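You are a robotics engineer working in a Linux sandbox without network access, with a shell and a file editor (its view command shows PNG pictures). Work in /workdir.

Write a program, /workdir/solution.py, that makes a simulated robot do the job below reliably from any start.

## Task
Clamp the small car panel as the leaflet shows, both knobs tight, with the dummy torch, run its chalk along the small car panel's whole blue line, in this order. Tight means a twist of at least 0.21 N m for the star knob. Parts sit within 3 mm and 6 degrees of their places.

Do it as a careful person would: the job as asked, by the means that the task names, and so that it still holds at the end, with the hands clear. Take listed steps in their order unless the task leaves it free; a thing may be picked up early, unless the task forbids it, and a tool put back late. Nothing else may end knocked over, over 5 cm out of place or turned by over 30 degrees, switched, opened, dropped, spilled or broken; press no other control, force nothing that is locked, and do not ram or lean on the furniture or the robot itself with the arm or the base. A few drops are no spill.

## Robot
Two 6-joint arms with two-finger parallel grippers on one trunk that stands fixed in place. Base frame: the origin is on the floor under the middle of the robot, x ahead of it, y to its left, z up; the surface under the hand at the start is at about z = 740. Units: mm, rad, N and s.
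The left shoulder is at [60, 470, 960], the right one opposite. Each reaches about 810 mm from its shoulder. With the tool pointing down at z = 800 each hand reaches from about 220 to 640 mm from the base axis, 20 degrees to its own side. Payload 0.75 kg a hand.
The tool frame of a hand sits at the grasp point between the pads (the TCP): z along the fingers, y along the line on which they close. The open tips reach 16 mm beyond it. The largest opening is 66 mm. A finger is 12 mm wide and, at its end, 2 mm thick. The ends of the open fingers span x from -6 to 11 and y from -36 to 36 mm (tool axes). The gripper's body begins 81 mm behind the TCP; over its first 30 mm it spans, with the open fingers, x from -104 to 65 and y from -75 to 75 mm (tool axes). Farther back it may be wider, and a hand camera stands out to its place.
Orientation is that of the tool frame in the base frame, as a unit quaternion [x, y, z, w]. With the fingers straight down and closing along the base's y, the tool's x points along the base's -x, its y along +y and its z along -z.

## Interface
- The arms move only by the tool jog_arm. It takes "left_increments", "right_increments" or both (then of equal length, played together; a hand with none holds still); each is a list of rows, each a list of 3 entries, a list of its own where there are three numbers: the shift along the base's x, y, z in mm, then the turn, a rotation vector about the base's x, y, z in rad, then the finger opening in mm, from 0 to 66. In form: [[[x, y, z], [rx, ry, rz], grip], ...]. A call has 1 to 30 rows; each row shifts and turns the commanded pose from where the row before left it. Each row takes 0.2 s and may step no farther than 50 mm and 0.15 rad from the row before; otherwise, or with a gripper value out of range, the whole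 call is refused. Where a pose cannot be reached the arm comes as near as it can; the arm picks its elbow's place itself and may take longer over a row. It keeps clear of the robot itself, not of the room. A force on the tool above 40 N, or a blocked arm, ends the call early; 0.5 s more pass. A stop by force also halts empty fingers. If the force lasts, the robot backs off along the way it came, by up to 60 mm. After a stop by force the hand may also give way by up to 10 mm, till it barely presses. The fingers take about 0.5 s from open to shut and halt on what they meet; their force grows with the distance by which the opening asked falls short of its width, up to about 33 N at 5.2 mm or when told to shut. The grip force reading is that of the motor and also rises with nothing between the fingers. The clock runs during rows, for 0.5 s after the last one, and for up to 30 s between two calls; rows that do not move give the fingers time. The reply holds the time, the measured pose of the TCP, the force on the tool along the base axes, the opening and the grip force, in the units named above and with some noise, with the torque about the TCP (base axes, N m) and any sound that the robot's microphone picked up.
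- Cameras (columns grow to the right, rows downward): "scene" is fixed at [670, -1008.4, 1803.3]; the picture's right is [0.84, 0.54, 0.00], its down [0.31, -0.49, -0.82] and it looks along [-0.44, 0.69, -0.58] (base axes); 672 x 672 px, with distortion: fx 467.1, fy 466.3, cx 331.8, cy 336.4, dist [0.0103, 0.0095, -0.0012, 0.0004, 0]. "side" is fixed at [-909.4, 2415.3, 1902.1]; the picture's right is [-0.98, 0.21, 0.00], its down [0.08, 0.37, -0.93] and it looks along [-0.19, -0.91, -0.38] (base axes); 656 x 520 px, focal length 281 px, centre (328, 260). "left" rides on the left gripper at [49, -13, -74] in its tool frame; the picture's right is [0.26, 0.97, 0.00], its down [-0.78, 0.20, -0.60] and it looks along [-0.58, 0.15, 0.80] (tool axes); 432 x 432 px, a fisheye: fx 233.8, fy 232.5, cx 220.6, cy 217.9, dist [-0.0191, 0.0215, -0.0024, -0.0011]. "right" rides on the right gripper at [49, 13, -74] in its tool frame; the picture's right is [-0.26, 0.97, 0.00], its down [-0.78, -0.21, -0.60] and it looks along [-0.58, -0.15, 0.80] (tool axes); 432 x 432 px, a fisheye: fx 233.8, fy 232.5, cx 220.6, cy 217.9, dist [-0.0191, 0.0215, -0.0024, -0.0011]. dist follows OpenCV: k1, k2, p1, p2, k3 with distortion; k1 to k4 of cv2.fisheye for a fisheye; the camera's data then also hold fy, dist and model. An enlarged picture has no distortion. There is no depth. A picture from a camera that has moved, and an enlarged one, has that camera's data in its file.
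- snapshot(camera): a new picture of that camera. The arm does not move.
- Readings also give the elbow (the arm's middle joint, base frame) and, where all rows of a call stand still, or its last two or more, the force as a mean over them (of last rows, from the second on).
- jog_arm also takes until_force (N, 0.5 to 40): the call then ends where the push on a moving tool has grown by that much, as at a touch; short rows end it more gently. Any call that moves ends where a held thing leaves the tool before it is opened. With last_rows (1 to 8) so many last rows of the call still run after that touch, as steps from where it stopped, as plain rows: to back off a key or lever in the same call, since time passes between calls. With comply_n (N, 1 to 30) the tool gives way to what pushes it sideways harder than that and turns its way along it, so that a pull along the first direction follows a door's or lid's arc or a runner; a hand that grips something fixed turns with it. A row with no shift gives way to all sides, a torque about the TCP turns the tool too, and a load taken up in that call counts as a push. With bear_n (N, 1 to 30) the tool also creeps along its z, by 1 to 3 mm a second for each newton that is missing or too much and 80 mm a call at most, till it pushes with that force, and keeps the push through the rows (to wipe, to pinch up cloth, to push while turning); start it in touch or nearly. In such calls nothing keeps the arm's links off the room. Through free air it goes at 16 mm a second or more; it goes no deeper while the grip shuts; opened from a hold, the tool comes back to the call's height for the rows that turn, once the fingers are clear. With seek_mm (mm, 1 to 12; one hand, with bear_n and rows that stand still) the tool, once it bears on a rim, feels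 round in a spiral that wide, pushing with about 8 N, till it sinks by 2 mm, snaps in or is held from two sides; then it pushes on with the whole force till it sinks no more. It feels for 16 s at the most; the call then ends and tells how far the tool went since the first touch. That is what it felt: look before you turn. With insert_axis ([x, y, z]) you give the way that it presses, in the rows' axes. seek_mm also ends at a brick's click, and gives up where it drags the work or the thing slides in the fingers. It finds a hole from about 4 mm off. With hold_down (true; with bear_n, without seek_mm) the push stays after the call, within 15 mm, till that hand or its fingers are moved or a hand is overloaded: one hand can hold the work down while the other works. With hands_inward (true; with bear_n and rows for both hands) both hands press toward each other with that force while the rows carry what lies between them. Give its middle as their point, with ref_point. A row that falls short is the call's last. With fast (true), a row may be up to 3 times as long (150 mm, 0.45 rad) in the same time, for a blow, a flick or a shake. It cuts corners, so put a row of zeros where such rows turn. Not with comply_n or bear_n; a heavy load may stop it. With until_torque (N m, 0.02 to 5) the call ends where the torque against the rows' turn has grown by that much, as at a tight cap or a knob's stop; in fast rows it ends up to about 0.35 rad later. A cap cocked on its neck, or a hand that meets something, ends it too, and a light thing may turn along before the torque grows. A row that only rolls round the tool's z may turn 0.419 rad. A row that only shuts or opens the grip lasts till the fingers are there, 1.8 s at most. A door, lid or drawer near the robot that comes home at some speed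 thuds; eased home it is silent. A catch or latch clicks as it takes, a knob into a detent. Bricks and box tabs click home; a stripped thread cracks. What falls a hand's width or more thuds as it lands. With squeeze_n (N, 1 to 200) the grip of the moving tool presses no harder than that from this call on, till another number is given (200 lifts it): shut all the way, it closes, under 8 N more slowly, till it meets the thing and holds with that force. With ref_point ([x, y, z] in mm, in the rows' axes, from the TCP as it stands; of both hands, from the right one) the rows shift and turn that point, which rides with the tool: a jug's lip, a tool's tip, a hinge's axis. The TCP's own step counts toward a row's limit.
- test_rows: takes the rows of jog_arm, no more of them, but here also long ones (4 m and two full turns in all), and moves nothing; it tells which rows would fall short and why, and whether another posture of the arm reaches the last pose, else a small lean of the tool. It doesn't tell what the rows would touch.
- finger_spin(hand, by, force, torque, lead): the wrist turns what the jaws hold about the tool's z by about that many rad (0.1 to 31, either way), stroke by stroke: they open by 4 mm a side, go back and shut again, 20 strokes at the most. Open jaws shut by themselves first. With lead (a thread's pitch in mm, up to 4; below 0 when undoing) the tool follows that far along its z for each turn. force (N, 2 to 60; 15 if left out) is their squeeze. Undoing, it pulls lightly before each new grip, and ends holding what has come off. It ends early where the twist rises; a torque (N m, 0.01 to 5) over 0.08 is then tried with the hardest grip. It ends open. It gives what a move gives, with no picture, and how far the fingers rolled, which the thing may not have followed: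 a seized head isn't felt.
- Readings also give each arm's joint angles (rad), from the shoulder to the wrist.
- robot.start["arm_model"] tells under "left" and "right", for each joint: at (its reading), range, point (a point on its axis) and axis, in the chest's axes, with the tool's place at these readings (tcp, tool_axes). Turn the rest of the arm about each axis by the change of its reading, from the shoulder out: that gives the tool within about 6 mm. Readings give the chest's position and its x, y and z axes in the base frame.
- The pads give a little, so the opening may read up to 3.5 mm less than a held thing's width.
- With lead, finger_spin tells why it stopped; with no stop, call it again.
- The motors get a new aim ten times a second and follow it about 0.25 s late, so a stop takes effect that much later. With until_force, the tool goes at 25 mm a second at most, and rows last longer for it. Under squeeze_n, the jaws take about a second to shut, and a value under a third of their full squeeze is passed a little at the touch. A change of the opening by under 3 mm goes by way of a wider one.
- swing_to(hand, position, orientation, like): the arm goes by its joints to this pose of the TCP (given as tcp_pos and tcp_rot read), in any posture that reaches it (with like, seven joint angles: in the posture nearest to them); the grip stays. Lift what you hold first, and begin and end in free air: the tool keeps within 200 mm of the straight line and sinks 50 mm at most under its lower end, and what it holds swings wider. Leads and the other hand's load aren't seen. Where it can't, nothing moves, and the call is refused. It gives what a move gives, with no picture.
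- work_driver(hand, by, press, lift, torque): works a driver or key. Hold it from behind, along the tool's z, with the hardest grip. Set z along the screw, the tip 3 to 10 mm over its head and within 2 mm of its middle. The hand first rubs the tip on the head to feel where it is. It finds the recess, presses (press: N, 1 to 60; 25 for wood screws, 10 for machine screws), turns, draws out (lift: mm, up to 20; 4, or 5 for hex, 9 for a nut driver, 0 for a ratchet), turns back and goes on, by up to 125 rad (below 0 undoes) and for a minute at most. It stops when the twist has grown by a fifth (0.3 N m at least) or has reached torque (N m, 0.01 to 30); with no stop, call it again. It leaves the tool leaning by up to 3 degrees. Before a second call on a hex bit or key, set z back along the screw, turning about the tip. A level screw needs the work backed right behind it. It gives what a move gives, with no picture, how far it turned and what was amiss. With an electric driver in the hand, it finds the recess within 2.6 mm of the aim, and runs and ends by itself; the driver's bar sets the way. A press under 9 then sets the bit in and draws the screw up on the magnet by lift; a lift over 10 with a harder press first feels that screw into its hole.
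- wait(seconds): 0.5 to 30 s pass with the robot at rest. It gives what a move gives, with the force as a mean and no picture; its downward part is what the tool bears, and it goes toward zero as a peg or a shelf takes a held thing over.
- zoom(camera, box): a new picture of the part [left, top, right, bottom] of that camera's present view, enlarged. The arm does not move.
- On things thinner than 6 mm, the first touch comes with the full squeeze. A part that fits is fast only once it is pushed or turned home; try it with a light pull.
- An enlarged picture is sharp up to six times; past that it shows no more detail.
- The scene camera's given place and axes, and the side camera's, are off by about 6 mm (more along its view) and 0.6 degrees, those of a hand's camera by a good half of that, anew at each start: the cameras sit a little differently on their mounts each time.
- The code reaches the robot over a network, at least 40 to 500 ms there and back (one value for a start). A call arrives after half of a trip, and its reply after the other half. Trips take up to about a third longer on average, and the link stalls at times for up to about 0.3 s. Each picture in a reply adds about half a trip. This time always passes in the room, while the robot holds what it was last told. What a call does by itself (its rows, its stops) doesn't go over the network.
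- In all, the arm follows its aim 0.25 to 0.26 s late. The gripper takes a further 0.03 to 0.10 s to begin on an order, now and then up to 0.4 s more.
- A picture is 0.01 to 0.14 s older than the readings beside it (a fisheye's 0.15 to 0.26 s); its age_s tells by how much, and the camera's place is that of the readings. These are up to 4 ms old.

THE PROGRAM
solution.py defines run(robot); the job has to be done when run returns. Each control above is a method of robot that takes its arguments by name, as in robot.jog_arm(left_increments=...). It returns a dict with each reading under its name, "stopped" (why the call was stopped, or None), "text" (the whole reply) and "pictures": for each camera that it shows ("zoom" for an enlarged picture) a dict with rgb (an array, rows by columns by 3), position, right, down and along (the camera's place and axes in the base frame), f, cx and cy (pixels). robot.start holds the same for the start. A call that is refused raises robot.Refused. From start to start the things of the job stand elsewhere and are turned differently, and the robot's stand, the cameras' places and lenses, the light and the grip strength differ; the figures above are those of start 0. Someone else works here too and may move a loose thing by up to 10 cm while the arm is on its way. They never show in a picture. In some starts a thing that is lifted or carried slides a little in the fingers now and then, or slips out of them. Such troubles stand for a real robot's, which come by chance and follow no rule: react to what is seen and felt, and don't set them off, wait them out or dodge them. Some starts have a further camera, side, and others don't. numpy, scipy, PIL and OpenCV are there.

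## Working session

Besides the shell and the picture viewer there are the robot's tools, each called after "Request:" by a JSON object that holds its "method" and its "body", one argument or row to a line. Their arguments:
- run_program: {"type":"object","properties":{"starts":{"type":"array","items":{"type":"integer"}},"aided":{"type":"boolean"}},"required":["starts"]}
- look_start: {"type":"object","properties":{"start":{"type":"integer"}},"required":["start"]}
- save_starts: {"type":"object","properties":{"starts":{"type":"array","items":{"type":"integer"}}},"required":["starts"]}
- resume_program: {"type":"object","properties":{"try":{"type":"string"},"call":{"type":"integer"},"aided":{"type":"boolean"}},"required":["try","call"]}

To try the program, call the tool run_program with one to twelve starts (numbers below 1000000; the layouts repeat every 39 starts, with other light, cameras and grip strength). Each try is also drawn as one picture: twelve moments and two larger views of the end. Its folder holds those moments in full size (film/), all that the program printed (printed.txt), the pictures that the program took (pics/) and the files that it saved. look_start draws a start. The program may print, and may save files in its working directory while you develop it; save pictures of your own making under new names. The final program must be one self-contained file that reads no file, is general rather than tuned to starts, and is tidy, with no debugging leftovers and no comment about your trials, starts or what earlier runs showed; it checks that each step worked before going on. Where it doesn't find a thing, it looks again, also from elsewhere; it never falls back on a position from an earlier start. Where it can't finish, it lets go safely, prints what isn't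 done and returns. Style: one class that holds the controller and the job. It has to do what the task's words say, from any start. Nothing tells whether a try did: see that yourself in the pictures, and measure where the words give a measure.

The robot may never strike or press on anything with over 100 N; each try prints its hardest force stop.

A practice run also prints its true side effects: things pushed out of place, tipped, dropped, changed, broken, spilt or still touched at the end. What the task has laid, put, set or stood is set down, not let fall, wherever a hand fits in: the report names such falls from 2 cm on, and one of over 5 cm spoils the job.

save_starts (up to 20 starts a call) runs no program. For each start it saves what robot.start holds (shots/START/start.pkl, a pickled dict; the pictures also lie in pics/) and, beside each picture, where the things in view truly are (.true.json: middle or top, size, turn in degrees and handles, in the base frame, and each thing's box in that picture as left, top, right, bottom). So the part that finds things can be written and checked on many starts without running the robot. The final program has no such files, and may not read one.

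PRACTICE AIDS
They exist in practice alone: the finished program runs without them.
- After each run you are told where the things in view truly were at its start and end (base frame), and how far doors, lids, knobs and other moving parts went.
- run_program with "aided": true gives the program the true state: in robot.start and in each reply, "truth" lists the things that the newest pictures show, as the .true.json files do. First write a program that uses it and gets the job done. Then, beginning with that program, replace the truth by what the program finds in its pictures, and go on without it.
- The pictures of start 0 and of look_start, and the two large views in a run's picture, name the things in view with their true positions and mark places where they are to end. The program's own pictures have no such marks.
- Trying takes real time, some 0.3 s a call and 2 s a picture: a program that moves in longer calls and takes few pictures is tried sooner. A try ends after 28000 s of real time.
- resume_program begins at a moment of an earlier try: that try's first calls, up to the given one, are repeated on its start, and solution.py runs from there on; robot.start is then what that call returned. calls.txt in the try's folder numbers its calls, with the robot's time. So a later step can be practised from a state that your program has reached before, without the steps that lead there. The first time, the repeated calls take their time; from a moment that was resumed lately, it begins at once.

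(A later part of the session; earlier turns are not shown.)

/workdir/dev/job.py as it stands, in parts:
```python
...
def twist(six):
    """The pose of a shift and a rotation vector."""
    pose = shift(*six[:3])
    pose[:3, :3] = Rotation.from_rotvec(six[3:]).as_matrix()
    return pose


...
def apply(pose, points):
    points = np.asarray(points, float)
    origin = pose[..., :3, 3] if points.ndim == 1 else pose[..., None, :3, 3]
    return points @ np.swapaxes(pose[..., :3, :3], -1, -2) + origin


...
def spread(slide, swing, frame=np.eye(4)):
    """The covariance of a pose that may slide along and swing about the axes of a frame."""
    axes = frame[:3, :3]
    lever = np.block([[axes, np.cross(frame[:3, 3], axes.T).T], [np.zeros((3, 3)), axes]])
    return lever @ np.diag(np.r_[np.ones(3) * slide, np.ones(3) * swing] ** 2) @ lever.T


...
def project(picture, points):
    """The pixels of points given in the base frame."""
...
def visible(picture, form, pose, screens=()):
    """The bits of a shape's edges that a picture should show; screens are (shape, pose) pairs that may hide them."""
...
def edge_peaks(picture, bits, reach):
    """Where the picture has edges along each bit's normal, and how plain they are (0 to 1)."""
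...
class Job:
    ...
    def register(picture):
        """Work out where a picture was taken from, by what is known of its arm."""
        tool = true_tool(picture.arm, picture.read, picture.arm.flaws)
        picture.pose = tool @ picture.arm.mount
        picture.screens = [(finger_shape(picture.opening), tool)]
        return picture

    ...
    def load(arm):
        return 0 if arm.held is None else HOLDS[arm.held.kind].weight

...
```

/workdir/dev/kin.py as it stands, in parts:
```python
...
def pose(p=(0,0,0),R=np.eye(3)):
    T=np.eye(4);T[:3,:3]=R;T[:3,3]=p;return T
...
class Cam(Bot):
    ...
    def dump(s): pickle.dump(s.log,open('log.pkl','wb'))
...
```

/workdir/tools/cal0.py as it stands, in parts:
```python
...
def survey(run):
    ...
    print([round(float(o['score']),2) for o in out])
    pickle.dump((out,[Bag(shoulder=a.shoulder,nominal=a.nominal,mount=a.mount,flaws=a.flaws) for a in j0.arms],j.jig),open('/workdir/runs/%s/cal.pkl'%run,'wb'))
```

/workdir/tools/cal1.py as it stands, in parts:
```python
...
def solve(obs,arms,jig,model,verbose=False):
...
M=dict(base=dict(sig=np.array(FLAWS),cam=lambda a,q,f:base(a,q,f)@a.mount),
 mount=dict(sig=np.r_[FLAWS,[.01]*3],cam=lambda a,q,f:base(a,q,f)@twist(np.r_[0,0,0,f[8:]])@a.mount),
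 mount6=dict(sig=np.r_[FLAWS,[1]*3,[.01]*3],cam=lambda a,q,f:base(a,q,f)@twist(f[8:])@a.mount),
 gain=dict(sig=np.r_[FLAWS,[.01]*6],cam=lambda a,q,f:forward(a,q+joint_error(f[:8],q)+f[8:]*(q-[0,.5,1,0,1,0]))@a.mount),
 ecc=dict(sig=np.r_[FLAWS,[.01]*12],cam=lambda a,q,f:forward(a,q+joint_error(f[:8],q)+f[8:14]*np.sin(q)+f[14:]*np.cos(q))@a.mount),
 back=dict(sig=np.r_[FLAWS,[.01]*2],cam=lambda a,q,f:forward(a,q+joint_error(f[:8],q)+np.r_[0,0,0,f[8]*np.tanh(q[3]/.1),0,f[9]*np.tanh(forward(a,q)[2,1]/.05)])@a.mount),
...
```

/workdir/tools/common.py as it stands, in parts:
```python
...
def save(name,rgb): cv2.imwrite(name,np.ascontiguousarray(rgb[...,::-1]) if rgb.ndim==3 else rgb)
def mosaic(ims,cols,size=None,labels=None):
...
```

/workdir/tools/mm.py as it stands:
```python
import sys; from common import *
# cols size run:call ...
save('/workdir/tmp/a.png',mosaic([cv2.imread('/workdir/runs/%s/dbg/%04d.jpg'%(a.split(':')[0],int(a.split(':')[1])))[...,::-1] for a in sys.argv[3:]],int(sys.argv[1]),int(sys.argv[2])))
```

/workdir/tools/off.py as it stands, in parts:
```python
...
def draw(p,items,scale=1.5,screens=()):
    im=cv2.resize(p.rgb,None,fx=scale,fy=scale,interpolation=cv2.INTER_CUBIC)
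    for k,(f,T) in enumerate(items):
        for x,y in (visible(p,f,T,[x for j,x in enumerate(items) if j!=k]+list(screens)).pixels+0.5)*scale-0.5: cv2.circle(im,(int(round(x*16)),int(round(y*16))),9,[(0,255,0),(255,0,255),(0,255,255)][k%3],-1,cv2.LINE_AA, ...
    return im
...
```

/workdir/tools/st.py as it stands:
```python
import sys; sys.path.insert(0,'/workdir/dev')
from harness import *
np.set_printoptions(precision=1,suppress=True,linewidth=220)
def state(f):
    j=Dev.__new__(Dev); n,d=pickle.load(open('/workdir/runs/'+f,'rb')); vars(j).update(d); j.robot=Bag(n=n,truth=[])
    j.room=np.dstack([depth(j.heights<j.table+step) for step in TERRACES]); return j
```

```bash
cd /workdir/tools && cat > cal2.py <<'E'
from cal0 import *
from scipy.optimize import least_squares
def lens(p,x):
    q=Bag(**vars(p)); q.focal=p.focal*(1+x[0]+np.array([x[1],-x[1]])); q.centre=p.centre+x[2:4]*200; q.fisheye=list(p.fisheye); q.fisheye[-2]+=x[4]; return q
for run in sys.argv[1:]:
    j,j0,P=survey(run); obs,arms,jig=pickle.load(open('/workdir/runs/%s/cal.pkl'%run,'rb'))
    for k in (0,1):
        V=[]
        for o in obs:
            if o['arm']!=k: continue
            p=[p for p in P if np.allclose(p.read,o['read']) and not p.zoom][0]; p.arm.mount=arms[k].mount; Job.register(p); V.append([p,p.pose@o['rel']])
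        x=np.zeros(5); sc=[]
        for it in range(4):
            D=[];ss=[]
            for v in V:
                p=lens(v[0],x); s=fit([p],SHAPES['jig'],v[1],spread(10,.04),(2,1,.8)); v[1]=s.pose; ss.append(s.score)
                b=visible(p,SHAPES['jig'],v[1]); pl,w=edge_peaks(p,b,4); m=w*np.exp(-.5*(pl/1.5)**2); i=np.arange(len(m)),m.argmax(1)
                D.append((b,pl[i],np.sqrt(m[i]*b.weight)))
            sc.append(np.mean(ss))
            def res(z):
                return np.concatenate([w*(((project(lens(v[0],z[:5]),apply(v[1]@twist(z[5+6*n:][:6]*[100,100,100,1,1,1]),b.points))-b.pixels)*b.normals).sum(1)-pl) for n,(v,(b,pl,w)) in enumerate(zip(V,D))])
            s=least_squares(res,np.r_[x,np.zeros(6*len(V))],max_nfev=4); x=s.x[:5]
            for n,v in enumerate(V): v[1]=v[1]@twist(s.x[5+6*n:][:6]*[100,100,100,1,1,1])
        print(run,k,'f%% asp%% cx cy k1',x*[100,100,200,200,100],'sd',np.sqrt(np.diag(inv(s.jac.T@s.jac))[:5])*.4*[100,100,200,200,100],np.round(sc,3).tolist())
E
(python3 cal2.py 031_start{1,4,5,8} > /tmp/c1 2>&1 & python3 cal2.py 031_start{13,15,17,18} >/tmp/c2 2>&1; wait); cat /tmp/c1 /tmp/c2 | cut -c1-220
```

```text
031_start1 0 f%% asp%% cx cy k1 [-1.4  0.3  4.1 -6.9  0.5] sd [0.1 0.  0.4 0.6 0.1] [0.751, 0.754, 0.753, 0.753]
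031_start1 1 f%% asp%% cx cy k1 [ 0.   0.3  1.  -2.3  0.3] sd [0.1 0.  0.5 0.7 0.1] [0.78, 0.781, 0.781, 0.781]
031_start4 0 f%% asp%% cx cy k1 [-1.4  0.2  3.5 -6.6  0.5] sd [0.1 0.  0.4 0.6 0.1] [0.766, 0.769, 0.768, 0.768]
031_start4 1 f%% asp%% cx cy k1 [-1.5  0.4 -0.5 -6.8  0.7] sd [0.1 0.  0.5 0.7 0.1] [0.737, 0.74, 0.741, 0.741]
031_start5 0 f%% asp%% cx cy k1 [-1.3  0.3  2.7 -5.1  0.4] sd [0.1 0.  0.5 0.7 0.1] [0.747, 0.748, 0.749, 0.749]
031_start5 1 f%% asp%% cx cy k1 [-1.1  0.2 -4.2 -5.8  0.4] sd [0.1 0.  0.4 0.6 0.1] [0.781, 0.782, 0.782, 0.782]
031_start8 0 f%% asp%% cx cy k1 [-1.4  0.3  6.9 -4.4  0.9] sd [0.1 0.  0.5 0.5 0.1] [0.715, 0.714, 0.716, 0.716]
031_start8 1 f%% asp%% cx cy k1 [-0.1  0.3  2.7 -5.7  0.5] sd [0.1 0.  0.5 0.7 0.1] [0.748, 0.746, 0.743, 0.742]
031_start13 0 f%% asp%% cx cy k1 [-1.7  0.2  6.  -8.2  0.3] sd [0.1 0.  0.4 0.6 0.1] [0.76, 0.765, 0.765, 0.765]
031_start13 1 f%% asp%% cx cy k1 [-1.3  0.3 -1.5 -9.   0.6] sd [0.1 0.  0.5 0.6 0.1] [0.782, 0.783, 0.785, 0.786]
031_start15 0 f%% asp%% cx cy k1 [ -1.9   0.3   3.2 -10.3   0.8] sd [0.2 0.  0.5 0.7 0.1] [0.736, 0.739, 0.739, 0.74]
031_start15 1 f%% asp%% cx cy k1 [-0.7  0.1 -1.6 -6.   0.1] sd [0.1 0.  0.4 0.6 0.1] [0.775, 0.776, 0.776, 0.776]
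031_start17 0 f%% asp%% cx cy k1 [-0.6  0.1  1.  -4.5  0.1] sd [0.1 0.  0.4 0.6 0.1] [0.797, 0.798, 0.798, 0.798]
031_start17 1 f%% asp%% cx cy k1 [-0.6  0.1  2.3 -2.4  0.2] sd [0.1 0.  0.5 0.7 0.1] [0.767, 0.768, 0.768, 0.768]
031_start18 0 f%% asp%% cx cy k1 [-0.4  0.2 -0.2 -4.3  0.4] sd [0.1 0.  0.4 0.6 0.1] [0.787, 0.79, 0.79, 0.79]
031_start18 1 f%% asp%% cx cy k1 [-0.8  0.2  0.2 -2.   0.4] sd [0.1 0.  0.5 0.7 0.1] [0.765, 0.766, 0.765, 0.765]
```

```bash
cd /workdir/tools && cat > cal3.py <<'E'
from cal0 import *
from off import draw
run=sys.argv[1]
j,j0,P=survey(run); obs,arms,jig=pickle.load(open('/workdir/runs/%s/cal.pkl'%run,'rb')); ims=[]
for n in map(int,sys.argv[2:]):
    o=obs[n]; p=[p for p in P if np.allclose(p.read,o['read']) and not p.zoom][0]; p.arm.mount=arms[o['arm']].mount; Job.register(p); T=p.pose@o['rel']
    c=project(p,apply(T,SHAPES['jig'].corners)); a=np.clip(c.min(0)-8,0,432).astype(int); b=np.clip(c.max(0)+8,0,432).astype(int); sc=760/max(b-a)
    im=draw(p,[(SHAPES['jig'],T)],sc); a,b=(a*sc).astype(int),(b*sc).astype(int); ims.append(im[a[1]:b[1],a[0]:b[0]])
save('/workdir/tmp/a.png',mosaic(ims,2))
E
python3 cal3.py 031_start8 9 8
```

```text
(no output)
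```

View /workdir/tmp/a.png

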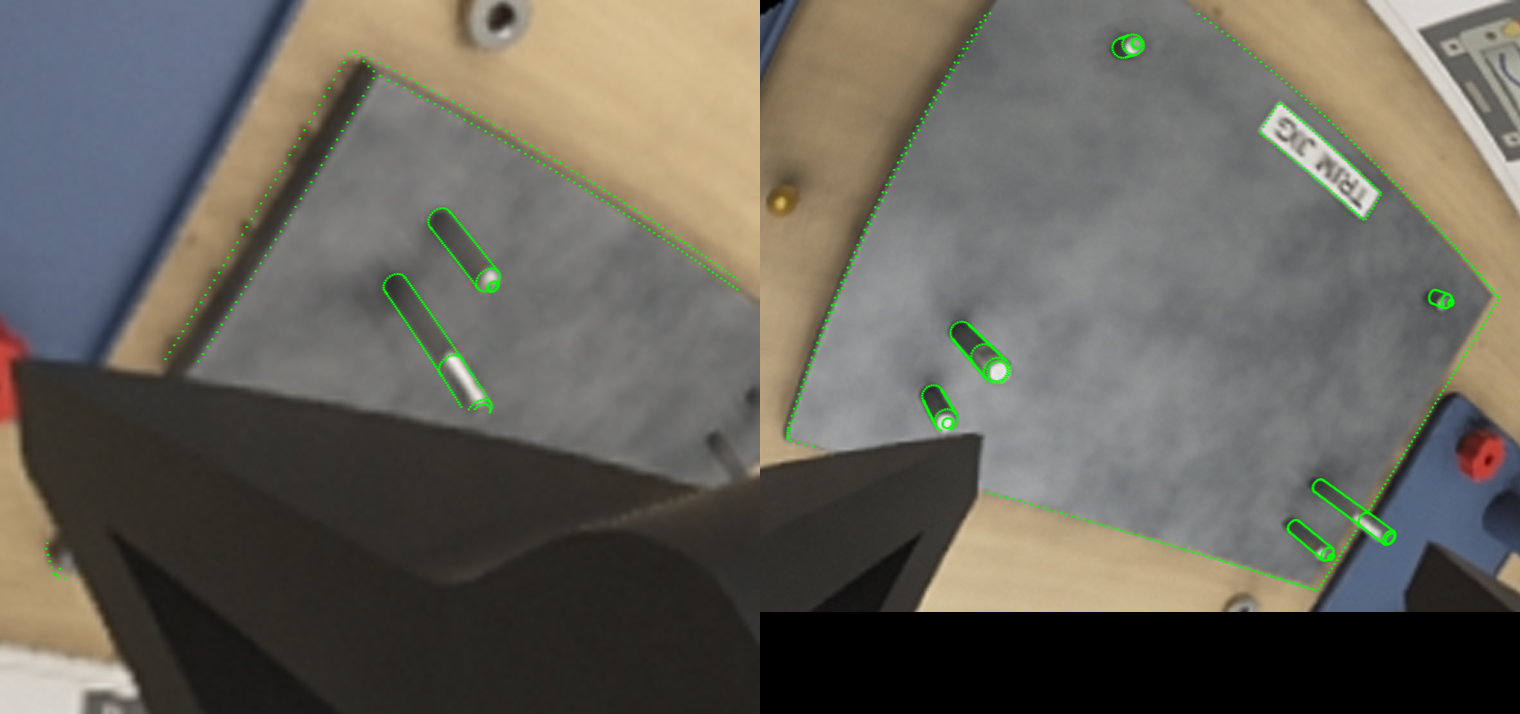

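```bash
cd /workdir/tools && cat > cal4.py <<'E'
from cal1 import *
import io,contextlib
R=[pickle.load(open(f,'rb')) for f in sorted(glob.glob('/workdir/runs/031*/cal.pkl'))]
for r in R:
    b=io.StringIO()
    with contextlib.redirect_stdout(b): solve(*r,M['stand'],True)
    print('\n'.join(b.getvalue().split('\n')[:2]))
for ns,nr in((.5,.003),(1,.003),(1,.005),(1.5,.005),(2,.005),(2,.008)):
  print(ns,nr,[round(sum(solve(*r,{**M[k],'ns':ns,'nr':nr})[1] for r in R)) for k in('base','stand')])
E
python3 cal4.py | cut -c1-200
```

```text
[  -4.4   -3.9    0.   -32.2  -33.8   20.3   -9.8   -4.5 -785.4 1548.1 -253.2   -0.7    4.8]
[  -22.5   -20.9    11.9    43.2    17.      6.3    -2.3    38.1   819.3 -1539.8   986.5    -9.9    -2.9]
[  -0.2    1.    -3.    -8.9  -21.5    7.3    6.2   -3.1 -851.7 2491.9  127.3   -1.7   -2.3]
[  -30.1    -3.6    -1.5    84.4     2.5   -36.5     0.3     1.1   876.3 -2528.4   578.9     4.4     0.3]
[   -6.8    -7.3     6.8    62.     15.9    22.6    -1.6    15.5   565.7 -3415.4  -211.1     1.7     1.5]
[  26.8   -5.5   -3.4  -58.2  -13.6   17.5    0.9   -6.5 -596.6 3421.6 -185.    -3.6    5.3]
[  -2.8   -3.6   -3.1  -27.2   -0.9   41.5    4.7   -2.8 -516.6 2037.3 -255.8   -4.7    3.3]
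[  -15.3    -7.      3.8    22.3    37.5    34.3     2.     14.8   509.8 -2073.7  1213.      4.4     5.4]
[  -1.4   -4.6   -0.6    5.2  -16.6  -31.4    9.8   -4.3 -280.8  417.4  384.4    0.7   -0.2]
[  -8.3    3.6    0.4   21.2  -19.4   -2.8   -1.1    5.1  276.  -431.8  194.4    6.5   -0.4]
[  20.5   -3.7   -0.   -86.7  -12.5   24.8    1.5    3.9  394.5 1722.1 -354.3   -5.    -0.6]
[   -7.    -14.4     6.7    19.8    -3.1    48.5     0.7    29.4  -326.2 -1665.7   837.3    -8.7    -5.4]
[   -2.3    -7.9     1.8    13.1    -8.1   -24.4    -3.7     5.9  -215.8 -1200.9 -1691.7     7.5    -1.8]
[  -5.3   -4.2    3.2   17.7  -23.7   59.5    1.9   11.4  204.4 1184.  2148.5   -2.6    1. ]
[  -0.8    1.4   -5.8   -8.6  -11.4  -26.9   -4.3   -6.8  459.9   53.  -578.9   11.8   -3.5]
[  12.9    3.4   -1.5  -36.4  -26.1  -22.7    0.3   -4.1 -609.6 -247.1 2142.8   -2.9    0.6]
0.5 0.003 [-2128, -2393]
1 0.003 [-2574, -2679]
1 0.005 [-2576, -2640]
1.5 0.005 [-2602, -2621]
2 0.005 [-2538, -2540]
2 0.008 [-2383, -2378]
```

```bash
cd /workdir && grep -nE "== plan|trying again|MARK" runs/031_start1/log.txt | cut -c1-170 | sed -n 1,40p; cat tools/r.sh tools/tr.py
```

```text
27:61 102 MARK survey real 160 cpu 22
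28:61 102 == plan rail left 0.1 tilt 9 [-0.0, -0.0, 0.0] [445.2 403.1 744.7] 0 [494.5 196.8 755. ] True
75:111 155 MARK rail1 real 245 cpu 23
76:111 155 == plan rail left 3.3 tilt 5 [-0.0, -0.0, -0.0] [444.6 479.  746.2] 0 [322. 160. 740.] False
98:137 187 == plan rail right 0.6 tilt 45 [0.0, 0.0, 0.0] [321.8 160.6 739.2] 0 [502.  -7. 755.] True
156:197 255 MARK rail2 real 389 cpu 26
157:197 255 == plan pin left 4.5 tilt 32 [-0.0, -0.0, -0.0] [694.3 301.6 739.8] 0 [336. 132. 740.] False
179:226 296 == plan pin left 1.9 tilt 0 [0.0, 0.0, 0.0] [337.1 129.1 738.4] 0 [480.3 196.3 755. ] True
208:262 333 MARK pin1 real 502 cpu 32
209:262 333 == plan pin left 9.4 tilt 54 [0.0, 0.0, -0.0] [663.1  41.1 739.9] 0 [336. -36. 740.] False
234:294 372 == plan pin right 4.4 tilt 18 [0.0, 0.0, 0.0] [337.1 -38.9 739.1] 0 [487.8  -7.6 755. ] True
265:333 414 MARK pin2 real 627 cpu 34
266:333 414 == plan panel left 0.0 tilt 18 [-0.0, -0.0, 0.0] [592.7 407.3 747.5] 0 [484.1  94.4 775. ] True
301:372 460 MARK panel1 real 691 cpu 35
302:372 460 == plan strap right 2.5 tilt 18 [-0.0, 0.0, 0.0] [ 529.3 -330.2  738.4] 0 [350. -36. 740.] False
321:399 498 == plan strap left 0.0 tilt 18 [-0.0, 0.0, 0.0] [350.7 -33.1 742.5] 0 [540.9 198.5 777. ] True
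328:the strap is not where it was; trying again
331:413 519 == plan strap left 0.0 tilt 14 [-0.0, 0.0, 0.0] [346.5  -5.2 737.1] 0 [540.9 198.5 777. ] True
361:449 558 MARK strap1 real 814 cpu 45
362:449 558 == plan strap right 5.0 tilt 18 [-0.0, 0.0, 0.0] [ 346.9 -158.9  743.4] 0 [ 434. -190.  745.] False
383:477 590 == plan strap right 2.1 tilt 45 [0.0, 0.0, 0.0] [ 434.8 -188.9  746.6] 0 [548.4  -5.3 777. ] True
422:520 631 MARK strap2 real 911 cpu 48
423:520 631 == plan collar left 0.1 tilt 9 [-0.0, -0.0, 0.0] [353.   50.5 738.5] 0 [542.5 198.6 789. ] True
455:560 678 MARK collar1 real 967 cpu 50
456:560 678 == plan collar right 4.7 tilt 36 [-0.0, -0.0, -0.0] [ 351.8 -327.2  738.6] 0 [550.   -5.3 789. ] True
488:600 721 MARK collar2 real 1027 cpu 52
489:600 721 == plan knob right 0.4 tilt 41 [0.0, 0.0, 0.0] [ 492.6 -101.6  745. ] 0 [550.   -5.3 804.5] True
576:680 801 MARK knob1 real 1156 cpu 55
577:680 801 == plan knob right 2.7 tilt 36 [-0.0, -0.0, -0.0] [ 630.2 -112.1  740.8] 0 [336.  -8. 740.] False
597:706 831 == plan knob left 0.0 tilt 18 [0.0, 0.0, 0.0] [338.8  -5.8 743.1] 0 [542.5 198.6 804.5] True
642:755 887 MARK knob2 real 1276 cpu 58
671:895 1151 MARK tight1 real 2071 cpu 59
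757:1116 1495 MARK tight2 real 2666 cpu 61
758:1116 1495 == plan chalk right 0.9 hold 32 hand [52. 49. 47. 46. 44. 43. 42.]
895:1260 1610 MARK chalk real 2945 cpu 72
# lines of a run's log between two call numbers
awk -v a=$2 -v b=$3 '$1+0>=a && $1+0<=b' /workdir/runs/$1/log.txt | grep -E "${4:-.}" | cut -c1-${5:-150}
# truth of the held thing vs. estimate, for the pickles of a run between two calls
from st import *
d,a,b,name=sys.argv[1],int(sys.argv[2]),int(sys.argv[3]),sys.argv[4]
for f in sorted(glob.glob(f'/workdir/runs/{d}/dbg/*.pkl')):
    n=int(os.path.basename(f)[:4])
    if a<=n<=b:
        D=pickle.load(open(f,'rb'))
        if D['kind'] not in SHAPES: continue
        m=apply(D['sight'].pose,SHAPES[D['kind']].middle); T=[t for t in D['truth'] if name in t['name']]
        t=min(T,key=lambda t:norm(m-t['centre'])) if T else {}
        print(os.path.basename(f),m,round(np.degrees(lean(D['sight'].pose)),1),*[t.get(k) for k in('centre','yaw','tilt','foot_top_z')])
```

```bash
cd /workdir/tools && sh r.sh 031_start1 372 416 . 170; python3 tr.py 031_start1 372 416 strap
```

```text
372 460 MARK panel1 real 691 cpu 35
372 460 == plan strap right 2.5 tilt 18 [-0.0, 0.0, 0.0] [ 529.3 -330.2  738.4] 0 [350. -36. 740.] False
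372 460 route 0.6 1 [488.  97. 861.] [ 290.  470. 1042.] [ 290.  470. 1030.]
374 468 route 0.6 1 [ 281. -468. 1024.] [ 531. -331.  816.] [ 531. -331.  804.]
378 473 locate strap 0.8 [-0.1  2.2  2.6  0.9 -0.9  0.8]
380 475   hover [-1.   0.2 -0.9] [0. 0. 0.] [-0.1  0.2  0.1]
383 476 locate strap 0.76 [ 0.1  0.2  0.7 -0.7  0.1 -0.2]
383 476   lower [  0.    0.  -13.5] [0. 0.] [ 0.6 -0.1  1.3]
384 477   lower [ 0.6  0.2 -8.9] [0.2 0.3] [-0.2 -1.2  1.5]
385 478   lower [ 0.6  0.2 -3.8] [0.7 0.1] [ 0.6 -0.   2. ]
386 479   lower [0.5 0.1 0.5] [ 0.8 -0.5] [ 0.1 -0.1  2.2]
387 480 gripped 23.3 [ 0.1 -0.2 -0.6]
389 482 held strap 0.71 [ 0.1 -0.2  0.2 -0.  -0.9 -0.1] w 23.3 1
389 482 route 4.1 8 [ 531. -328.  945.] [352. -38. 945.] [352. -38. 784.]
392 490 held strap 0.77 [-0.1 -0.2  0.4 -0.  -0.8 -0. ] w 23.3 3
394 492   hover [-1.6 -0.5 -0.2] [0. 0. 0.] [-0.3 -0.2 -0. ]
394 492   lower [  0.    0.  -13.2] [0. 0.] [-7.4  0.  -1.5]
395 493   lower [ -0.    0.  -10.3] [1.5 0. ] [-6.4  0.3  0. ]
396 493   lower [-0.1 -0.2 -7.3] [1.4 0. ] [-6.5 -0.5 -0.1]
397 494   lower [-1.3 -0.2 -6.5] [3.5 2.2] [-4.9  1.   2. ]
399 498 == plan strap left 0.0 tilt 18 [-0.0, 0.0, 0.0] [350.7 -33.1 742.5] 0 [540.9 198.5 777. ] True
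399 498 route 0.6 1 [355. -30. 813.] [ 290. -470. 1042.] [ 290. -470. 1030.]
401 505 route 0.6 1 [ 295.  463. 1027.] [352. -34. 821.] [352. -34. 809.]
405 511 locate strap 0.82 [ 1.1 -1.2 -2.9  0.4 -1.1  0.2]
407 513   hover [-1.2  0.9 -1.9] [0. 0. 0.] [0.3 0.2 0.3]
408 515   hover [0.8 0.7 0.5] [-1.1  0.8 -1.7] [0.2 0.1 0.3]
411 516 locate strap 0.07 [ 0.4 -2.1  1.2 -3.3 -1.5 -0.8]
411 516 route 0.6 1 [352. -36. 776.] [342. -18. 942.] [342. -18. 930.]
413 519 search strap ([347.0, -5.0], 0, 0.87)
413 519 == plan strap left 0.0 tilt 14 [-0.0, 0.0, 0.0] [346.5  -5.2 737.1] 0 [540.9 198.5 777. ] True
413 519 route 0.6 1 [341. -17. 931.] [348.  -7. 815.] [348.  -7. 803.]
0377_locate.pkl [ 529.  -328.2  746.7] 0.7 [532.0, -323.0, 746.0] -105.0 0 [740.0, 752.0]
0378_locate.pkl [ 529.1 -328.1  746.9] 1.3 [532.0, -323.0, 746.0] -105.0 0 [740.0, 752.0]
0382_locate.pkl [ 529.2 -328.   747.4] 1.0 [532.0, -323.0, 746.0] -105.0 0 [740.0, 752.0]
0383_locate.pkl [ 529.2 -327.8  747.7] 0.8 [532.0, -323.0, 746.0] -105.0 0 [740.0, 752.0]
0389_held.pkl [ 529.4 -327.9  766.6] 1.2 [533.0, -323.0, 765.0] -105.0 0 [759.0, 771.0]
0392_held.pkl [346.4 -34.9 766. ] 0.3 [345.0, -33.0, 764.0] -139.0 1 [757.0, 771.0]
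0404_locate.pkl [351.6 -34.5 745.2] 1.1 [349.0, -31.0, 746.0] -139.0 0 [740.0, 752.0]
0405_locate.pkl [351.6 -34.4 745.6] 1.4 [349.0, -31.0, 746.0] -139.0 0 [740.0, 752.0]
0410_locate.pkl [350.5 -34.7 746.7] 0.4 [344.0, -1.0, 746.0] -139.0 0 [740.0, 752.0]
0411_locate.pkl [351.9 -36.2 746.8] 3.6 [344.0, -1.0, 746.0] -139.0 0 [740.0, 752.0]
0416_locate.pkl [346.9  -4.4 744.9] 1.0 [344.0, -1.0, 746.0] -139.0 0 [740.0, 752.0]
```

```bash
cd /workdir && for s in 1 4 5 8 13 15 17 18; do echo -n "$s: "; awk '/ guide /{if(n)printf "%s %d; ",k,n; n=0} / inserted /{k=$4;n++} END{print k,n}' runs/031_start$s/log.txt; done; cd tools; cat pk.py; python3 pk.py knob 031_start5 031_start1 031_start13| cut -c1-150 | head -70
```

```text
1: rail 2; rail 3; pin 1; pin 1; panel 1; strap 1; strap 2; collar 1; collar 1; knob 8; knob 3; torch 1
4: rail 1; rail 1; pin 1; pin 1; panel 1; strap 1; strap 1; collar 1; collar 1; knob 5
5: rail 1; rail 1; pin 4; pin 1; panel 3; strap 1; strap 1; collar 1; collar 1; knob 2; knob 11; knob 11; knob 11; knob 11; knob 8; torch 1
8: rail 1; rail 11; rail 11; rail 11; rail 11; rail 11
13: rail 1; rail 1; pin 1; pin 1; panel 1; strap 1; strap 11; strap 1; collar 1; collar 1; knob 11; knob 1; knob 6; torch 1
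15: rail 1; rail 2; pin 1; pin 1; panel 1; strap 1; strap 1; collar 1; collar 1; knob 2; knob 1; torch 1
17: rail 1; rail 2; pin 1; pin 1; panel 1; strap 6; strap 11; strap 11; strap 1; collar 1; collar 1; knob 8; knob 7; torch 1
18: rail 1
# true miss (radial, tangential) of each peck on a stud, beside the believed one
from st import *
import re
np.set_printoptions(precision=1,suppress=True,linewidth=200)
NAME=dict(knob='knob',strap='strap',collar='collar',rail='rail',pin='pin')
for d in sys.argv[2:]:
  out=None
  for l in open(f'/workdir/runs/{d}/log.txt'):
    w=l.split()
    if '== plan' in l:
        if out and len(out)>3: print(*out[:9])
        out=[d[9:]+' '+w[0]+' '+w[4]+w[5][0]+w[8]]
    if ' guide ' in l and out: out.append('g'+w[3])
    if 'inserted' in l and w[3] in sys.argv[1]:
        D=pickle.load(open(f'/workdir/runs/{d}/dbg/{int(w[0]):04d}_held.pkl','rb')); p=D['pictures'][0]; k=w[3]
        J=[t for t in D['truth'] if t['name']=='trim jig']
        m=apply(D['sight'].pose,SHAPES[k].middle); T=[t for t in D['truth'] if k in t['name']]
        if not J or not T: continue
        t=min(T,key=lambda t:norm(m-t['centre']))
        jig=shift(*J[0]['centre'][:2],740)@turn(Z,np.radians(J[0]['yaw']))
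        tl=apply(inv(jig),t['centre']); el=apply(inv(D['jig']),m); seat=np.multiply(SEATS[k].place,[np.sign(tl[0]),1,1])
        R=(inv(jig)@turn(Z,inverse(p.arm,p.read)[0]))[:3,:3]
        out.append('T%s E%s h%.0f|'%(((tl-seat)@R)[:2],((el-seat)@R)[:2],float(re.findall(r'\[([^\]]*)\]',l)[0].split()[2])))
  if out and len(out)>3: print(*out[:9])
5 597 knobr23 g0.62 T[ 3.5 -0.5] E[ 0.8 -0.2] h10| T[ 1.2 -0.4] E[-0.9  0. ] h0|
5 669 knobl41 g0.65 T[ 2.1 -0.3] E[ 0.9 -1. ] h8| T[3.6 1.1] E[ 2.  -0.6] h9| T[4.2 0.4] E[ 2.4 -0.5] h8| T[3.  3.2] E[1.6 1.3] h8| T[0.8 1.2] E[-0.4 
5 782 knobl41 g0.62 T[1.5 0.3] E[0.4 0.2] h8| T[1.5 0.3] E[ 0.8 -0.3] h8| T[ 2.  -0.5] E[ 0.8 -1.3] h9| T[4.5 1.2] E[3.2 0.4] h9| T[ 0.7 -0.3] E[-0.2 
5 896 knobl54 g0.6 T[5.3 3.9] E[4.1 1.2] h9| T[4.  2.4] E[2.8 0.2] h9| T[3.2 3. ] E[2.4 0.5] h7| T[5.8 4.8] E[4.  1.3] h9| T[3.  4.5] E[2.2 1.2] h8| T
5 1015 knobl59 g0.6 T[ 3.2 -3.6] E[ 2.3 -1.8] h8| T[ 3.2 -3.6] E[ 1.6 -1.7] h8| T[ 4.5 -4.1] E[ 2.7 -1.9] h8| T[ 5.  -2.7] E[ 4.3 -0.9] h9| T[ 3.7 -2.
5 1120 knobr50 g0.66 T[4.9 1.1] E[2.4 1.9] h10| T[ 2.  -0.1] E[-0.5  0.8] h7| T[ 4.1 -0.9] E[1.7 0.6] h9| T[ 2.6 -2.2] E[ 0.  -1.1] h8| T[1.3 0.7] E[-
1 600 knobr41 g0.55 T[ 3.4 -1.7] E[3.  0.8] h11| T[ 0.6 -0.1] E[0.1 2.4] h7| T[1.4 0.5] E[1.5 2.3] h9| T[ 3.4 -1.7] E[2.8 0.1] h9| T[0.7 1.3] E[0.6 3.
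1 706 knobl18 g0.61 T[ 2.9 -1.3] E[ 2.6 -0.3] h12| T[1.2 0.2] E[0.4 0.9] h8| T[-0.1  0.7] E[-0.3  0.9] h1|
13 741 knobr41 g0.61 T[ 5.7 -1.7] E[ 2.7 -1.3] h11| T[ 3.6 -1.1] E[ 0.9 -1.2] h8| T[ 3.6 -1.1] E[ 1.  -1.2] h8| T[ 5. -1.] E[ 2.6 -1.6] h8| T[2.1 0.2]
13 867 knobr41 g0.52 T[5.6 0.4] E[ 3.8 -0.2] h11| T[ 2.9 -0.1] E[ 0.7 -1. ] h7| T[3.4 0.8] E[1. 0.] h9| T[ 2.9 -0. ] E[ 1.1 -1.5] h8| T[6.  2.7] E[3. 
```

```bash
cd /workdir/tools && sh r.sh 031_start13 760 800 "lower|hover|inserted|guide|held" 110 | head -50; echo; sh r.sh 031_start1 725 752 "lower|hover|inserted|guide|held" 110 | head -50
```

```text
762 1029 held knob 0.71 [ 0.3  0.1  0.2  0.1 -0.3 -0.3] w 31.4 3
762 1029 guide 0.61 47 [-0.1  2.4  0. ]
764 1033   hover [-0.3 -0.6 -0.2] [0. 0. 0.] [-0.1  0.   0. ]
764 1033   lower [  0.    0.  -18.5] [0. 0.] [0.2 0.5 1.6]
765 1033   lower [  0.7  -0.2 -14.8] [2.3 0.3] [-1.8 -0.3  3.9]
766 1034   lower [ -0.8   0.1 -14.8] [4.  4.2] [-2.4 -1.2  5.6]
767 1034 held knob 0.8 [ 0.4 -0.1  0.2  0.7  0.  -0. ] w 31.4 2
767 1034 inserted knob [ 1.  -0.2 10.7] [-0.4  0.1 -0.4] entry 8.3
768 1036   hover [ 0.3 -2.   1.1] [0. 0. 0.] [-0.1 -0.2  0. ]
769 1038   hover [-0.3  0.2 -0.6] [ 0.2 -1.8  1. ] [-0.1  0.1 -0.1]
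769 1038   lower [  0.    0.  -17.9] [0. 0.] [1.3 0.1 1.7]
770 1038   lower [ -0.   -0.  -14.3] [-0.5  0.4] [1.3 0.2 1.2]
771 1039   lower [ -0.8   0.2 -12.2] [1.6 2.3] [ 0.3 -0.5  3.3]
772 1040   lower [ -0.9   0.3 -12.1] [5.4 6.3] [-5.2 -1.   7.1]
773 1040 held knob 0.8 [ 0.4 -0.1  0.2  0.7 -0.1 -0. ] w 31.4 4
773 1040 inserted knob [ 0.8 -1.1  8.2] [-0.5 -0.3 -0. ] entry 8.3
774 1042   hover [-0.1  0.3 -0.3] [ 0.2 -1.8  1. ] [ 0.  -0.1  0.1]
774 1042   lower [  0.    0.  -17.6] [0. 0.] [1.2 0.5 0.4]
775 1043   lower [ -0.1  -0.3 -14. ] [0.9 0.3] [ 1.3 -0.5  1.3]
776 1044   lower [ -1.3   0.2 -12.3] [3.9 2.6] [ 2.5 -0.3  4.3]
777 1044 held knob 0.8 [ 0.4 -0.1  0.1  0.7  0.   0. ] w 31.4 3
777 1044 inserted knob [ 0.8 -1.   8.4] [-0.2 -0.2 -0. ] entry 8.3
778 1046   hover [-0.2  1.5 -0.1] [ 0.2 -1.8  1. ] [-0.1 -0.  -0. ]
779 1047   hover [ 0.2 -0.3 -0.6] [ 0.1 -0.4  0.9] [ 0.1 -0.1  0.2]
779 1047   lower [  0.    0.  -17.9] [0. 0.] [-0.   0.4  1.1]
780 1048   lower [  1.1  -0.4 -13.7] [ 0.8 -0.2] [ 1.4 -0.3  1.9]
781 1049   lower [  0.   -0.1 -12.1] [1.6 2.2] [ 0.7 -0.6  2.7]
782 1050   lower [ -1.7   0.  -12.3] [6.4 6.3] [-2.2 -0.9  7.5]
783 1050 held knob 0.81 [ 0.4 -0.1  0.3  0.5  0.1 -0.2] w 31.4 5
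783 1050 inserted knob [ 2.  -2.2  8.2] [-0.4 -0.1  0.2] entry 8.3
784 1052   hover [ 0.4  0.  -1.4] [ 0.1 -0.4  0.9] [-0.1  0.1  0.2]
784 1052   lower [  0.    0.  -18.7] [0. 0.] [0.5 0.3 1.3]
785 1053   lower [  0.7   0.5 -14.1] [ 0.4 -0.5] [ 0.7 -0.6  1.7]
786 1054   lower [  0.4   0.5 -11.5] [2.5 0.9] [0.2 0.5 3.8]
787 1055   lower [  0.1   0.8 -11.3] [6.3 4.7] [-6.8 -0.2  7.6]
788 1055 held knob 0.79 [ 0.4 -0.1  0.2  0.7  0.1  0.4] w 31.4 4
788 1055 inserted knob [0.3 0.9 7.3] [-0.1 -0.1 -0.8] entry 8.3
789 1057   hover [ 0.3 -0.5 -0.7] [ 0.1 -0.4  0.9] [ 0.  -0.1  0.2]
789 1057   lower [  0.   0. -18.] [0. 0.] [ 1.2 -0.2  1.6]
790 1058   lower [ -0.1  -0.2 -13.8] [-0.4 -0.3] [ 1.2 -0.6  1.2]
791 1058   lower [ -0.3  -0.1 -12.2] [2.2 2.1] [-3.1  0.3  3.8]
792 1059   lower [ -0.9  -0.3 -11.8] [6.5 5.7] [-4.4  0.5  8.1]
793 1059 held knob 0.81 [ 0.4 -0.2  0.2  1.   1.1 -0.1] w 31.4 1
793 1059 inserted knob [-1.   0.7  7.9] [0.1 1.  0.2] entry 8.3
794 1062   hover [ 0.9 -0.1 -0.4] [ 0.1 -0.4  0.9] [0.  0.  0.1]
795 1063   hover [-0.4 -0.1  0.7] [ 0.9 -0.5  0.5] [-0.2 -0.   0.2]
795 1063   lower [  0.    0.  -16.6] [0. 0.] [-0.6  0.9  1.1]
796 1064   lower [ -0.6  -0.2 -13.9] [1.6 1.3] [-0.4  0.   2.7]
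797 1065   lower [ -1.3  -0.1 -13.7] [4.7 5.1] [-4.6 -1.   5.8]
798 1065 held knob 0.81 [ 0.5 -0.2  0.   1.   1.6  0.2] w 31.4 1

725 854 held knob 0.72 [ 0.2 -0.2 -0.1  0.3  1.2  0.5] w 32.0 3
728 860 held knob 0.74 [ 0.4 -0.3 -0.1  0.7  0.3  0.4] w 32.0 1
728 860 guide 0.61 46 [1.5 0.7 0. ]
730 862   hover [-0.2 -1.1 -1.7] [0. 0. 0.] [-0.1  0.3 -0.1]
731 864   hover [-0.1 -0.6  0.4] [-0.2 -1.  -1.5] [-0.1  0.3 -0.2]
731 864   lower [  0.    0.  -17.9] [0. 0.] [1.2 0.8 1.3]
732 864   lower [ -0.9  -0.2 -16. ] [2.9 2.1] [-1.4  0.6  4.2]
733 865   lower [ -1.2  -0.2 -15.9] [6.3 6. ] [-2.6  0.6  7.6]
734 865 held knob 0.78 [ 0.3 -0.3  0.  -0.  -0.1  0.5] w 32.0 5
734 865 inserted knob [ 0.   1.7 11.8] [ 1.2 -0.6  0.4] entry 8.3
735 867   hover [0.2 0.9 0.8] [-0.2 -1.  -1.5] [-0.1  0.1  0.2]
736 868   hover [-0.6  0.1 -0.2] [-0.  -0.2 -0.8] [ 0.1  0.4 -0.2]
736 868   lower [  0.    0.  -17.5] [0. 0.] [ 0.8 -0.8  1. ]
737 869   lower [  1.2  -0.8 -12.5] [ 0.1 -0.9] [-0.3 -0.3  1.1]
738 870   lower [  0.5  -1.1 -11.6] [3.6 2.2] [-1.4  0.7  4.6]
739 870 held knob 0.75 [ 0.2 -0.3  0.2  0.2 -0.2  0.7] w 32.0 1
739 870 inserted knob [-0.6  0.4  7.5] [0.  0.1 0.1] entry 8.3
740 871   hover [-0.2 -1.6  0.4] [-0.  -0.2 -0.8] [-0.2  0.6 -0.1]
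741 873   hover [-0.8  0.6 -0.3] [-0.2 -1.6 -0.5] [-0.1  0.5 -0. ]
742 874   hover [0.5 0.9 0.1] [-0.7 -1.3 -0.6] [-0.1  0.2 -0.1]
743 876   hover [-0.4  0.8  0.2] [-0.5 -0.9 -0.6] [ 0.   0.4 -0.1]
744 877   hover [0.5 1.3 0.1] [-0.7 -0.6 -0.5] [-0.1  0.3  0.1]
745 878   hover [ 0.4  0.9 -0. ] [-0.5 -0.  -0.5] [-0.1  0.5  0. ]
745 878   lower [  0.    0.  -17.3] [0. 0.] [ 0.9 -1.3  2.4]
746 879   lower [  0.3  -0.6 -12.8] [ 0.1 -0.5] [ 0.2 -0.1  2.5]
747 880   lower [ 1.5 -1.7 -8.3] [-1.2 -0.9] [-1.3 -0.5  1.2]
748 881   lower [ 0.6 -2.  -4.9] [ 0.9 -0. ] [-0.1  0.6  3.3]
749 882   lower [ 0.5 -2.1 -4.9] [4.1 3.9] [-3.8  0.5  6.5]
750 882 held knob 0.77 [ 0.3 -0.3  0.2  0.3 -0.7  0.6] w 32.0 3
750 882 inserted knob [-1.3 -0.3  0.9] [-0.1 -0.3  0.2] entry 8.3
```

```bash
cd /workdir/tools && cat fittorch.py | head -12 | cut -c1-250; cat > gd.py <<'E'
# error of guide estimators against where the part finally sat
from st import *
def rev(f):
    D=pickle.load(open(f,'rb'))
    for p in D['pictures']: p.image=cv2.GaussianBlur(np.float32(p.rgb),(0,0),0.8); Job.register(p)
    return D
def cases(runs):
    for run in runs:
        L=open(run+'/log.txt').read().split('\n'); g=None; ins=[]
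        for l in L:
            w=l.split()
            if ' guide ' in l: g=int(w[0]); ins=[]
            elif ' inserted ' in l: ins.append((int(w[0]),w[3]))
            elif ' inspect ' in l and ins:
                if ins[-1][1] in('rail','strap','collar','knob','pin'): yield run,g,ins
                ins=[]
if __name__=='__main__':
  out=[]
  for run,g,ins in cases(sorted(glob.glob('/workdir/runs/031_*'))):
    k=ins[-1][1]; D=rev(f'{run}/dbg/{g-1:04d}_seat.pkl'); H=pickle.load(open(f'{run}/dbg/{g-1:04d}_held.pkl','rb'))
    F=[pickle.load(open(f'{run}/dbg/{n:04d}_held.pkl','rb'))['sight'].pose for n,_ in ins]; hole=[0,SEATS[k].hole,0]
    out.append((run[18:],k,D,H['sight'].pose,np.array([apply(f,hole) for f in F])))
    seen=D['sight'].pose[:3,3]; ray=D['pictures'][0].pose[:3,3]-seen; u=ray[:2]/norm(ray[:2]); e=out[-1][-1][-1][:2]-seen[:2]
    print(run[18:],k,'slope %.1f'%(norm(ray[:2])/ray[2]),'err along/across',np.array([e@u,e@[-u[1],u[0]]]),'dz seat %.1f'%(F[-1][2,3]-seen[2]+SEATS[k].entry),'contact',(out[-1][-1][:-1,2]-seen[2])[:4])
  pickle.dump(out,open('/tmp/gd.pkl','wb'))
E
python3 gd.py | sort -k2,2 | cut -c1-130
```

```text
from st import *
def revive(f):
    d=pickle.load(open('/workdir/runs/'+f,'rb'))
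    for p in d['pictures']: p.image=cv2.GaussianBlur(np.float32(p.rgb),(0,0),.8); Job.register(p)
    return d
def form(a,r0,b,r1,c,d,R,Rb,z0,z1):
    return shape(cone(0,0,0,a,.8,r0)+cone(0,0,a,b,r0,r0)+cone(0,0,b,c,r1,R)+cone(0,0,c,128.5,R,R)+ring(0,0,0,.8)+ring(0,0,a,r0)+ring(0,0,b,r1)+ring(0,0,d,R)+ring(0, 0, 128.5, R) + ring(0, 0, 130, R-1.5)+ ring(0, 0, z0, Rb) + ring(0, 0, z1, Rb))
if __name__=='__main__':
  D=[revive(f[len('/workdir/runs/'):]) for f in sorted(glob.glob('/workdir/runs/027_start11/dbg/*.pkl'))[-3:]]
  x=np.array([3.2,2.9,13,3.9,40.6,51,12.5,12.5,112.3,122.2])
  def sc(x,bl=(1,.5,.3,.2)):
    return [fit(d['pictures'],form(*x),d['sight'].pose,spread(5,[.05,.05,.001]),bl) for d in D]
start1 collar slope 0.5 err along/across [-0.2 -0.4] dz seat 2.1 contact []
start1 collar slope 0.9 err along/across [-0.2 -0.4] dz seat 1.5 contact []
start13 collar slope 0.2 err along/across [ 0.8 -0.4] dz seat -0.6 contact []
start13 collar slope 0.7 err along/across [-0.5 -0.2] dz seat -0.7 contact []
start15 collar slope 0.6 err along/across [ 0.5 -0.6] dz seat 0.4 contact []
start15 collar slope 0.9 err along/across [-1.8  0.3] dz seat -0.5 contact []
start17 collar slope 0.6 err along/across [-0.2 -1.2] dz seat 0.2 contact []
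start17 collar slope 1.2 err along/across [ 0.7 -0.6] dz seat 1.2 contact []
start4 collar slope 0.7 err along/across [-0.8 -0.8] dz seat 0.4 contact []
start4 collar slope 0.8 err along/across [0.9 0. ] dz seat 0.7 contact []
start5 collar slope 0.8 err along/across [ 0.4 -0.2] dz seat 0.4 contact []
start5 collar slope 1.0 err along/across [ 1.6 -0.2] dz seat 0.6 contact []
start1 knob slope 0.6 err along/across [ 2.4 -0. ] dz seat 2.5 contact [3.5 1.7]
start1 knob slope 0.8 err along/across [ 3.3 -0.5] dz seat 1.8 contact [2.5 1.2 2.1 2.5]
start13 knob slope 0.7 err along/across [1.5 0.1] dz seat 0.2 contact []
start13 knob slope 1.0 err along/across [4.  0.6] dz seat 1.6 contact [2.6 1.5 2.1 1.5]
start15 knob slope 0.6 err along/across [1.6 0.8] dz seat 0.4 contact [0.2]
start15 knob slope 0.9 err along/across [ 0.9 -0.2] dz seat -0.8 contact []
start17 knob slope 0.6 err along/across [3.  0.4] dz seat 1.5 contact [1.8 1.3 2.5 2.7]
start17 knob slope 0.9 err along/across [-3.5 -0.9] dz seat 0.3 contact [1.2 1.  0.9 1. ]
start4 knob slope 0.8 err along/across [-5.  -1.6] dz seat -0.3 contact [-0.2 -0.8  0.7  0.6]
start5 knob slope 0.6 err along/across [1.7 0.3] dz seat 1.7 contact [1.5]
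start5 knob slope 1.6 err along/across [ 5.2 -0.5] dz seat 0.7 contact [1.5 0.6 1.5 1.4]
start1 pin slope 0.2 err along/across [-1.6 -0.3] dz seat 0.6 contact []
start1 pin slope 0.5 err along/across [-4.1 -0. ] dz seat 2.1 contact []
start13 pin slope 0.4 err along/across [-3.5  0.5] dz seat 0.3 contact []
start13 pin slope 0.6 err along/across [-3.4 -0.3] dz seat 2.4 contact []
start15 pin slope 0.2 err along/across [0.8 0.9] dz seat -0.6 contact []
start15 pin slope 0.5 err along/across [-3.6  0.4] dz seat 1.5 contact []
start17 pin slope 0.3 err along/across [-1.9  1.3] dz seat 2.1 contact []
start17 pin slope 0.9 err along/across [ 2.  -0.6] dz seat 3.3 contact []
start4 pin slope 0.2 err along/across [1.4 0.5] dz seat -1.5 contact []
start4 pin slope 0.4 err along/across [-4.  -0.4] dz seat 0.4 contact []
start5 pin slope 0.3 err along/across [-1.6 -0.2] dz seat 0.7 contact [0.7 0.5 0.4]
start5 pin slope 0.5 err along/across [-0.8  0.2] dz seat -0.3 contact []
start1 rail slope 0.6 err along/across [ 0.2 -1.2] dz seat 1.0 contact [0.5]
start1 rail slope 2.0 err along/across [ 3.4 -0.2] dz seat 2.6 contact [2.8 2.8]
start13 rail slope 0.7 err along/across [-0.4 -0.3] dz seat -0.2 contact []
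start13 rail slope 1.8 err along/across [1.5 0.8] dz seat 0.7 contact []
start15 rail slope 0.9 err along/across [0.2 0.3] dz seat -0.6 contact [-29.7]
start15 rail slope 1.1 err along/across [0.6 0.2] dz seat -0.8 contact []
start17 rail slope 0.2 err along/across [1.3 0. ] dz seat 1.0 contact []
start17 rail slope 1.6 err along/across [3.1 0.6] dz seat 2.2 contact [2.1]
start18 rail slope 0.4 err along/across [ 0.1 -1. ] dz seat -0.6 contact []
start4 rail slope 0.6 err along/across [-0.2 -0.5] dz seat 0.3 contact []
start4 rail slope 1.4 err along/across [-0.5 -0.5] dz seat 0.2 contact []
start5 rail slope 0.7 err along/across [ 0.3 -0.1] dz seat 0.1 contact []
start5 rail slope 1.5 err along/across [ 1.4 -0.8] dz seat 0.0 contact []
start8 rail slope 0.5 err along/across [ 0.4 -0.5] dz seat -0.8 contact []
start1 strap slope 0.5 err along/across [ 1.4 -0.9] dz seat 2.7 contact []
start1 strap slope 1.0 err along/across [ 1.9 -0.4] dz seat 2.3 contact [2.]
start13 strap slope 0.5 err along/across [-0.7  0.5] dz seat -0.5 contact []
start13 strap slope 0.5 err along/across [0.3 0.3] dz seat 0.8 contact []
start15 strap slope 0.5 err along/across [1.  0.8] dz seat -1.2 contact []
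start15 strap slope 0.8 err along/across [-0.5 -0.2] dz seat -0.4 contact []
start17 strap slope 0.5 err along/across [ 1.4 -0.2] dz seat 1.8 contact []
start17 strap slope 0.5 err along/across [0.1 0.7] dz seat 0.6 contact [-19.2 -19.3 -19.1 -19.3]
start4 strap slope 0.3 err along/across [-1.   0.6] dz seat 2.6 contact []
start4 strap slope 0.8 err along/across [ 0.7 -0.7] dz seat 0.5 contact []
start5 strap slope 0.4 err along/across [0.7 0.4] dz seat -0.1 contact []
start5 strap slope 0.9 err along/across [ 0.3 -0.1] dz seat -0.1 contact []
```

```bash
cd /workdir/tools && grep -E "inserted knob|guide" ../runs/031_start13/log.txt | tail -10 | cut -c1-90; python3 mm.py 3 620 031_start13:762 031_start1:728 031_start5:$(grep -E " guide " ../runs/031_start5/log.txt | tail -3 | head -1 | cut -d' ' -f1)
```

```text
862 1147 inserted knob [-0.4  1.4  0.2] [ 0.5 -0.5  1.1] entry 8.3
891 1187 guide 0.52 39 [-1.4  2.   0. ]
900 1198 inserted knob [ 0.5  1.1 10.9] [-0.6  0.6 -0.2] entry 8.3
905 1203 inserted knob [ 0.7 -0.   7.3] [-1.6 -0.1 -0.7] entry 8.3
910 1208 inserted knob [-0.3 -0.2  8.9] [-0.9 -0.2  0. ] entry 8.3
916 1214 inserted knob [ 1.2 -0.3  7.7] [-1.8  0.1 -0.1] entry 8.3
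926 1225 inserted knob [-1.1  2.5  9.3] [-0.3 -0.   0.3] entry 8.3
935 1235 inserted knob [ 0.2 -1.7 -0.9] [ 0.3 -0.3 -0.8] entry 8.3
1313 1922 guide 0.95 112 [-1.3  2.1 -0. ]
1410 1997 guide 0.35 80 [0.4 2.9 0. ]
```

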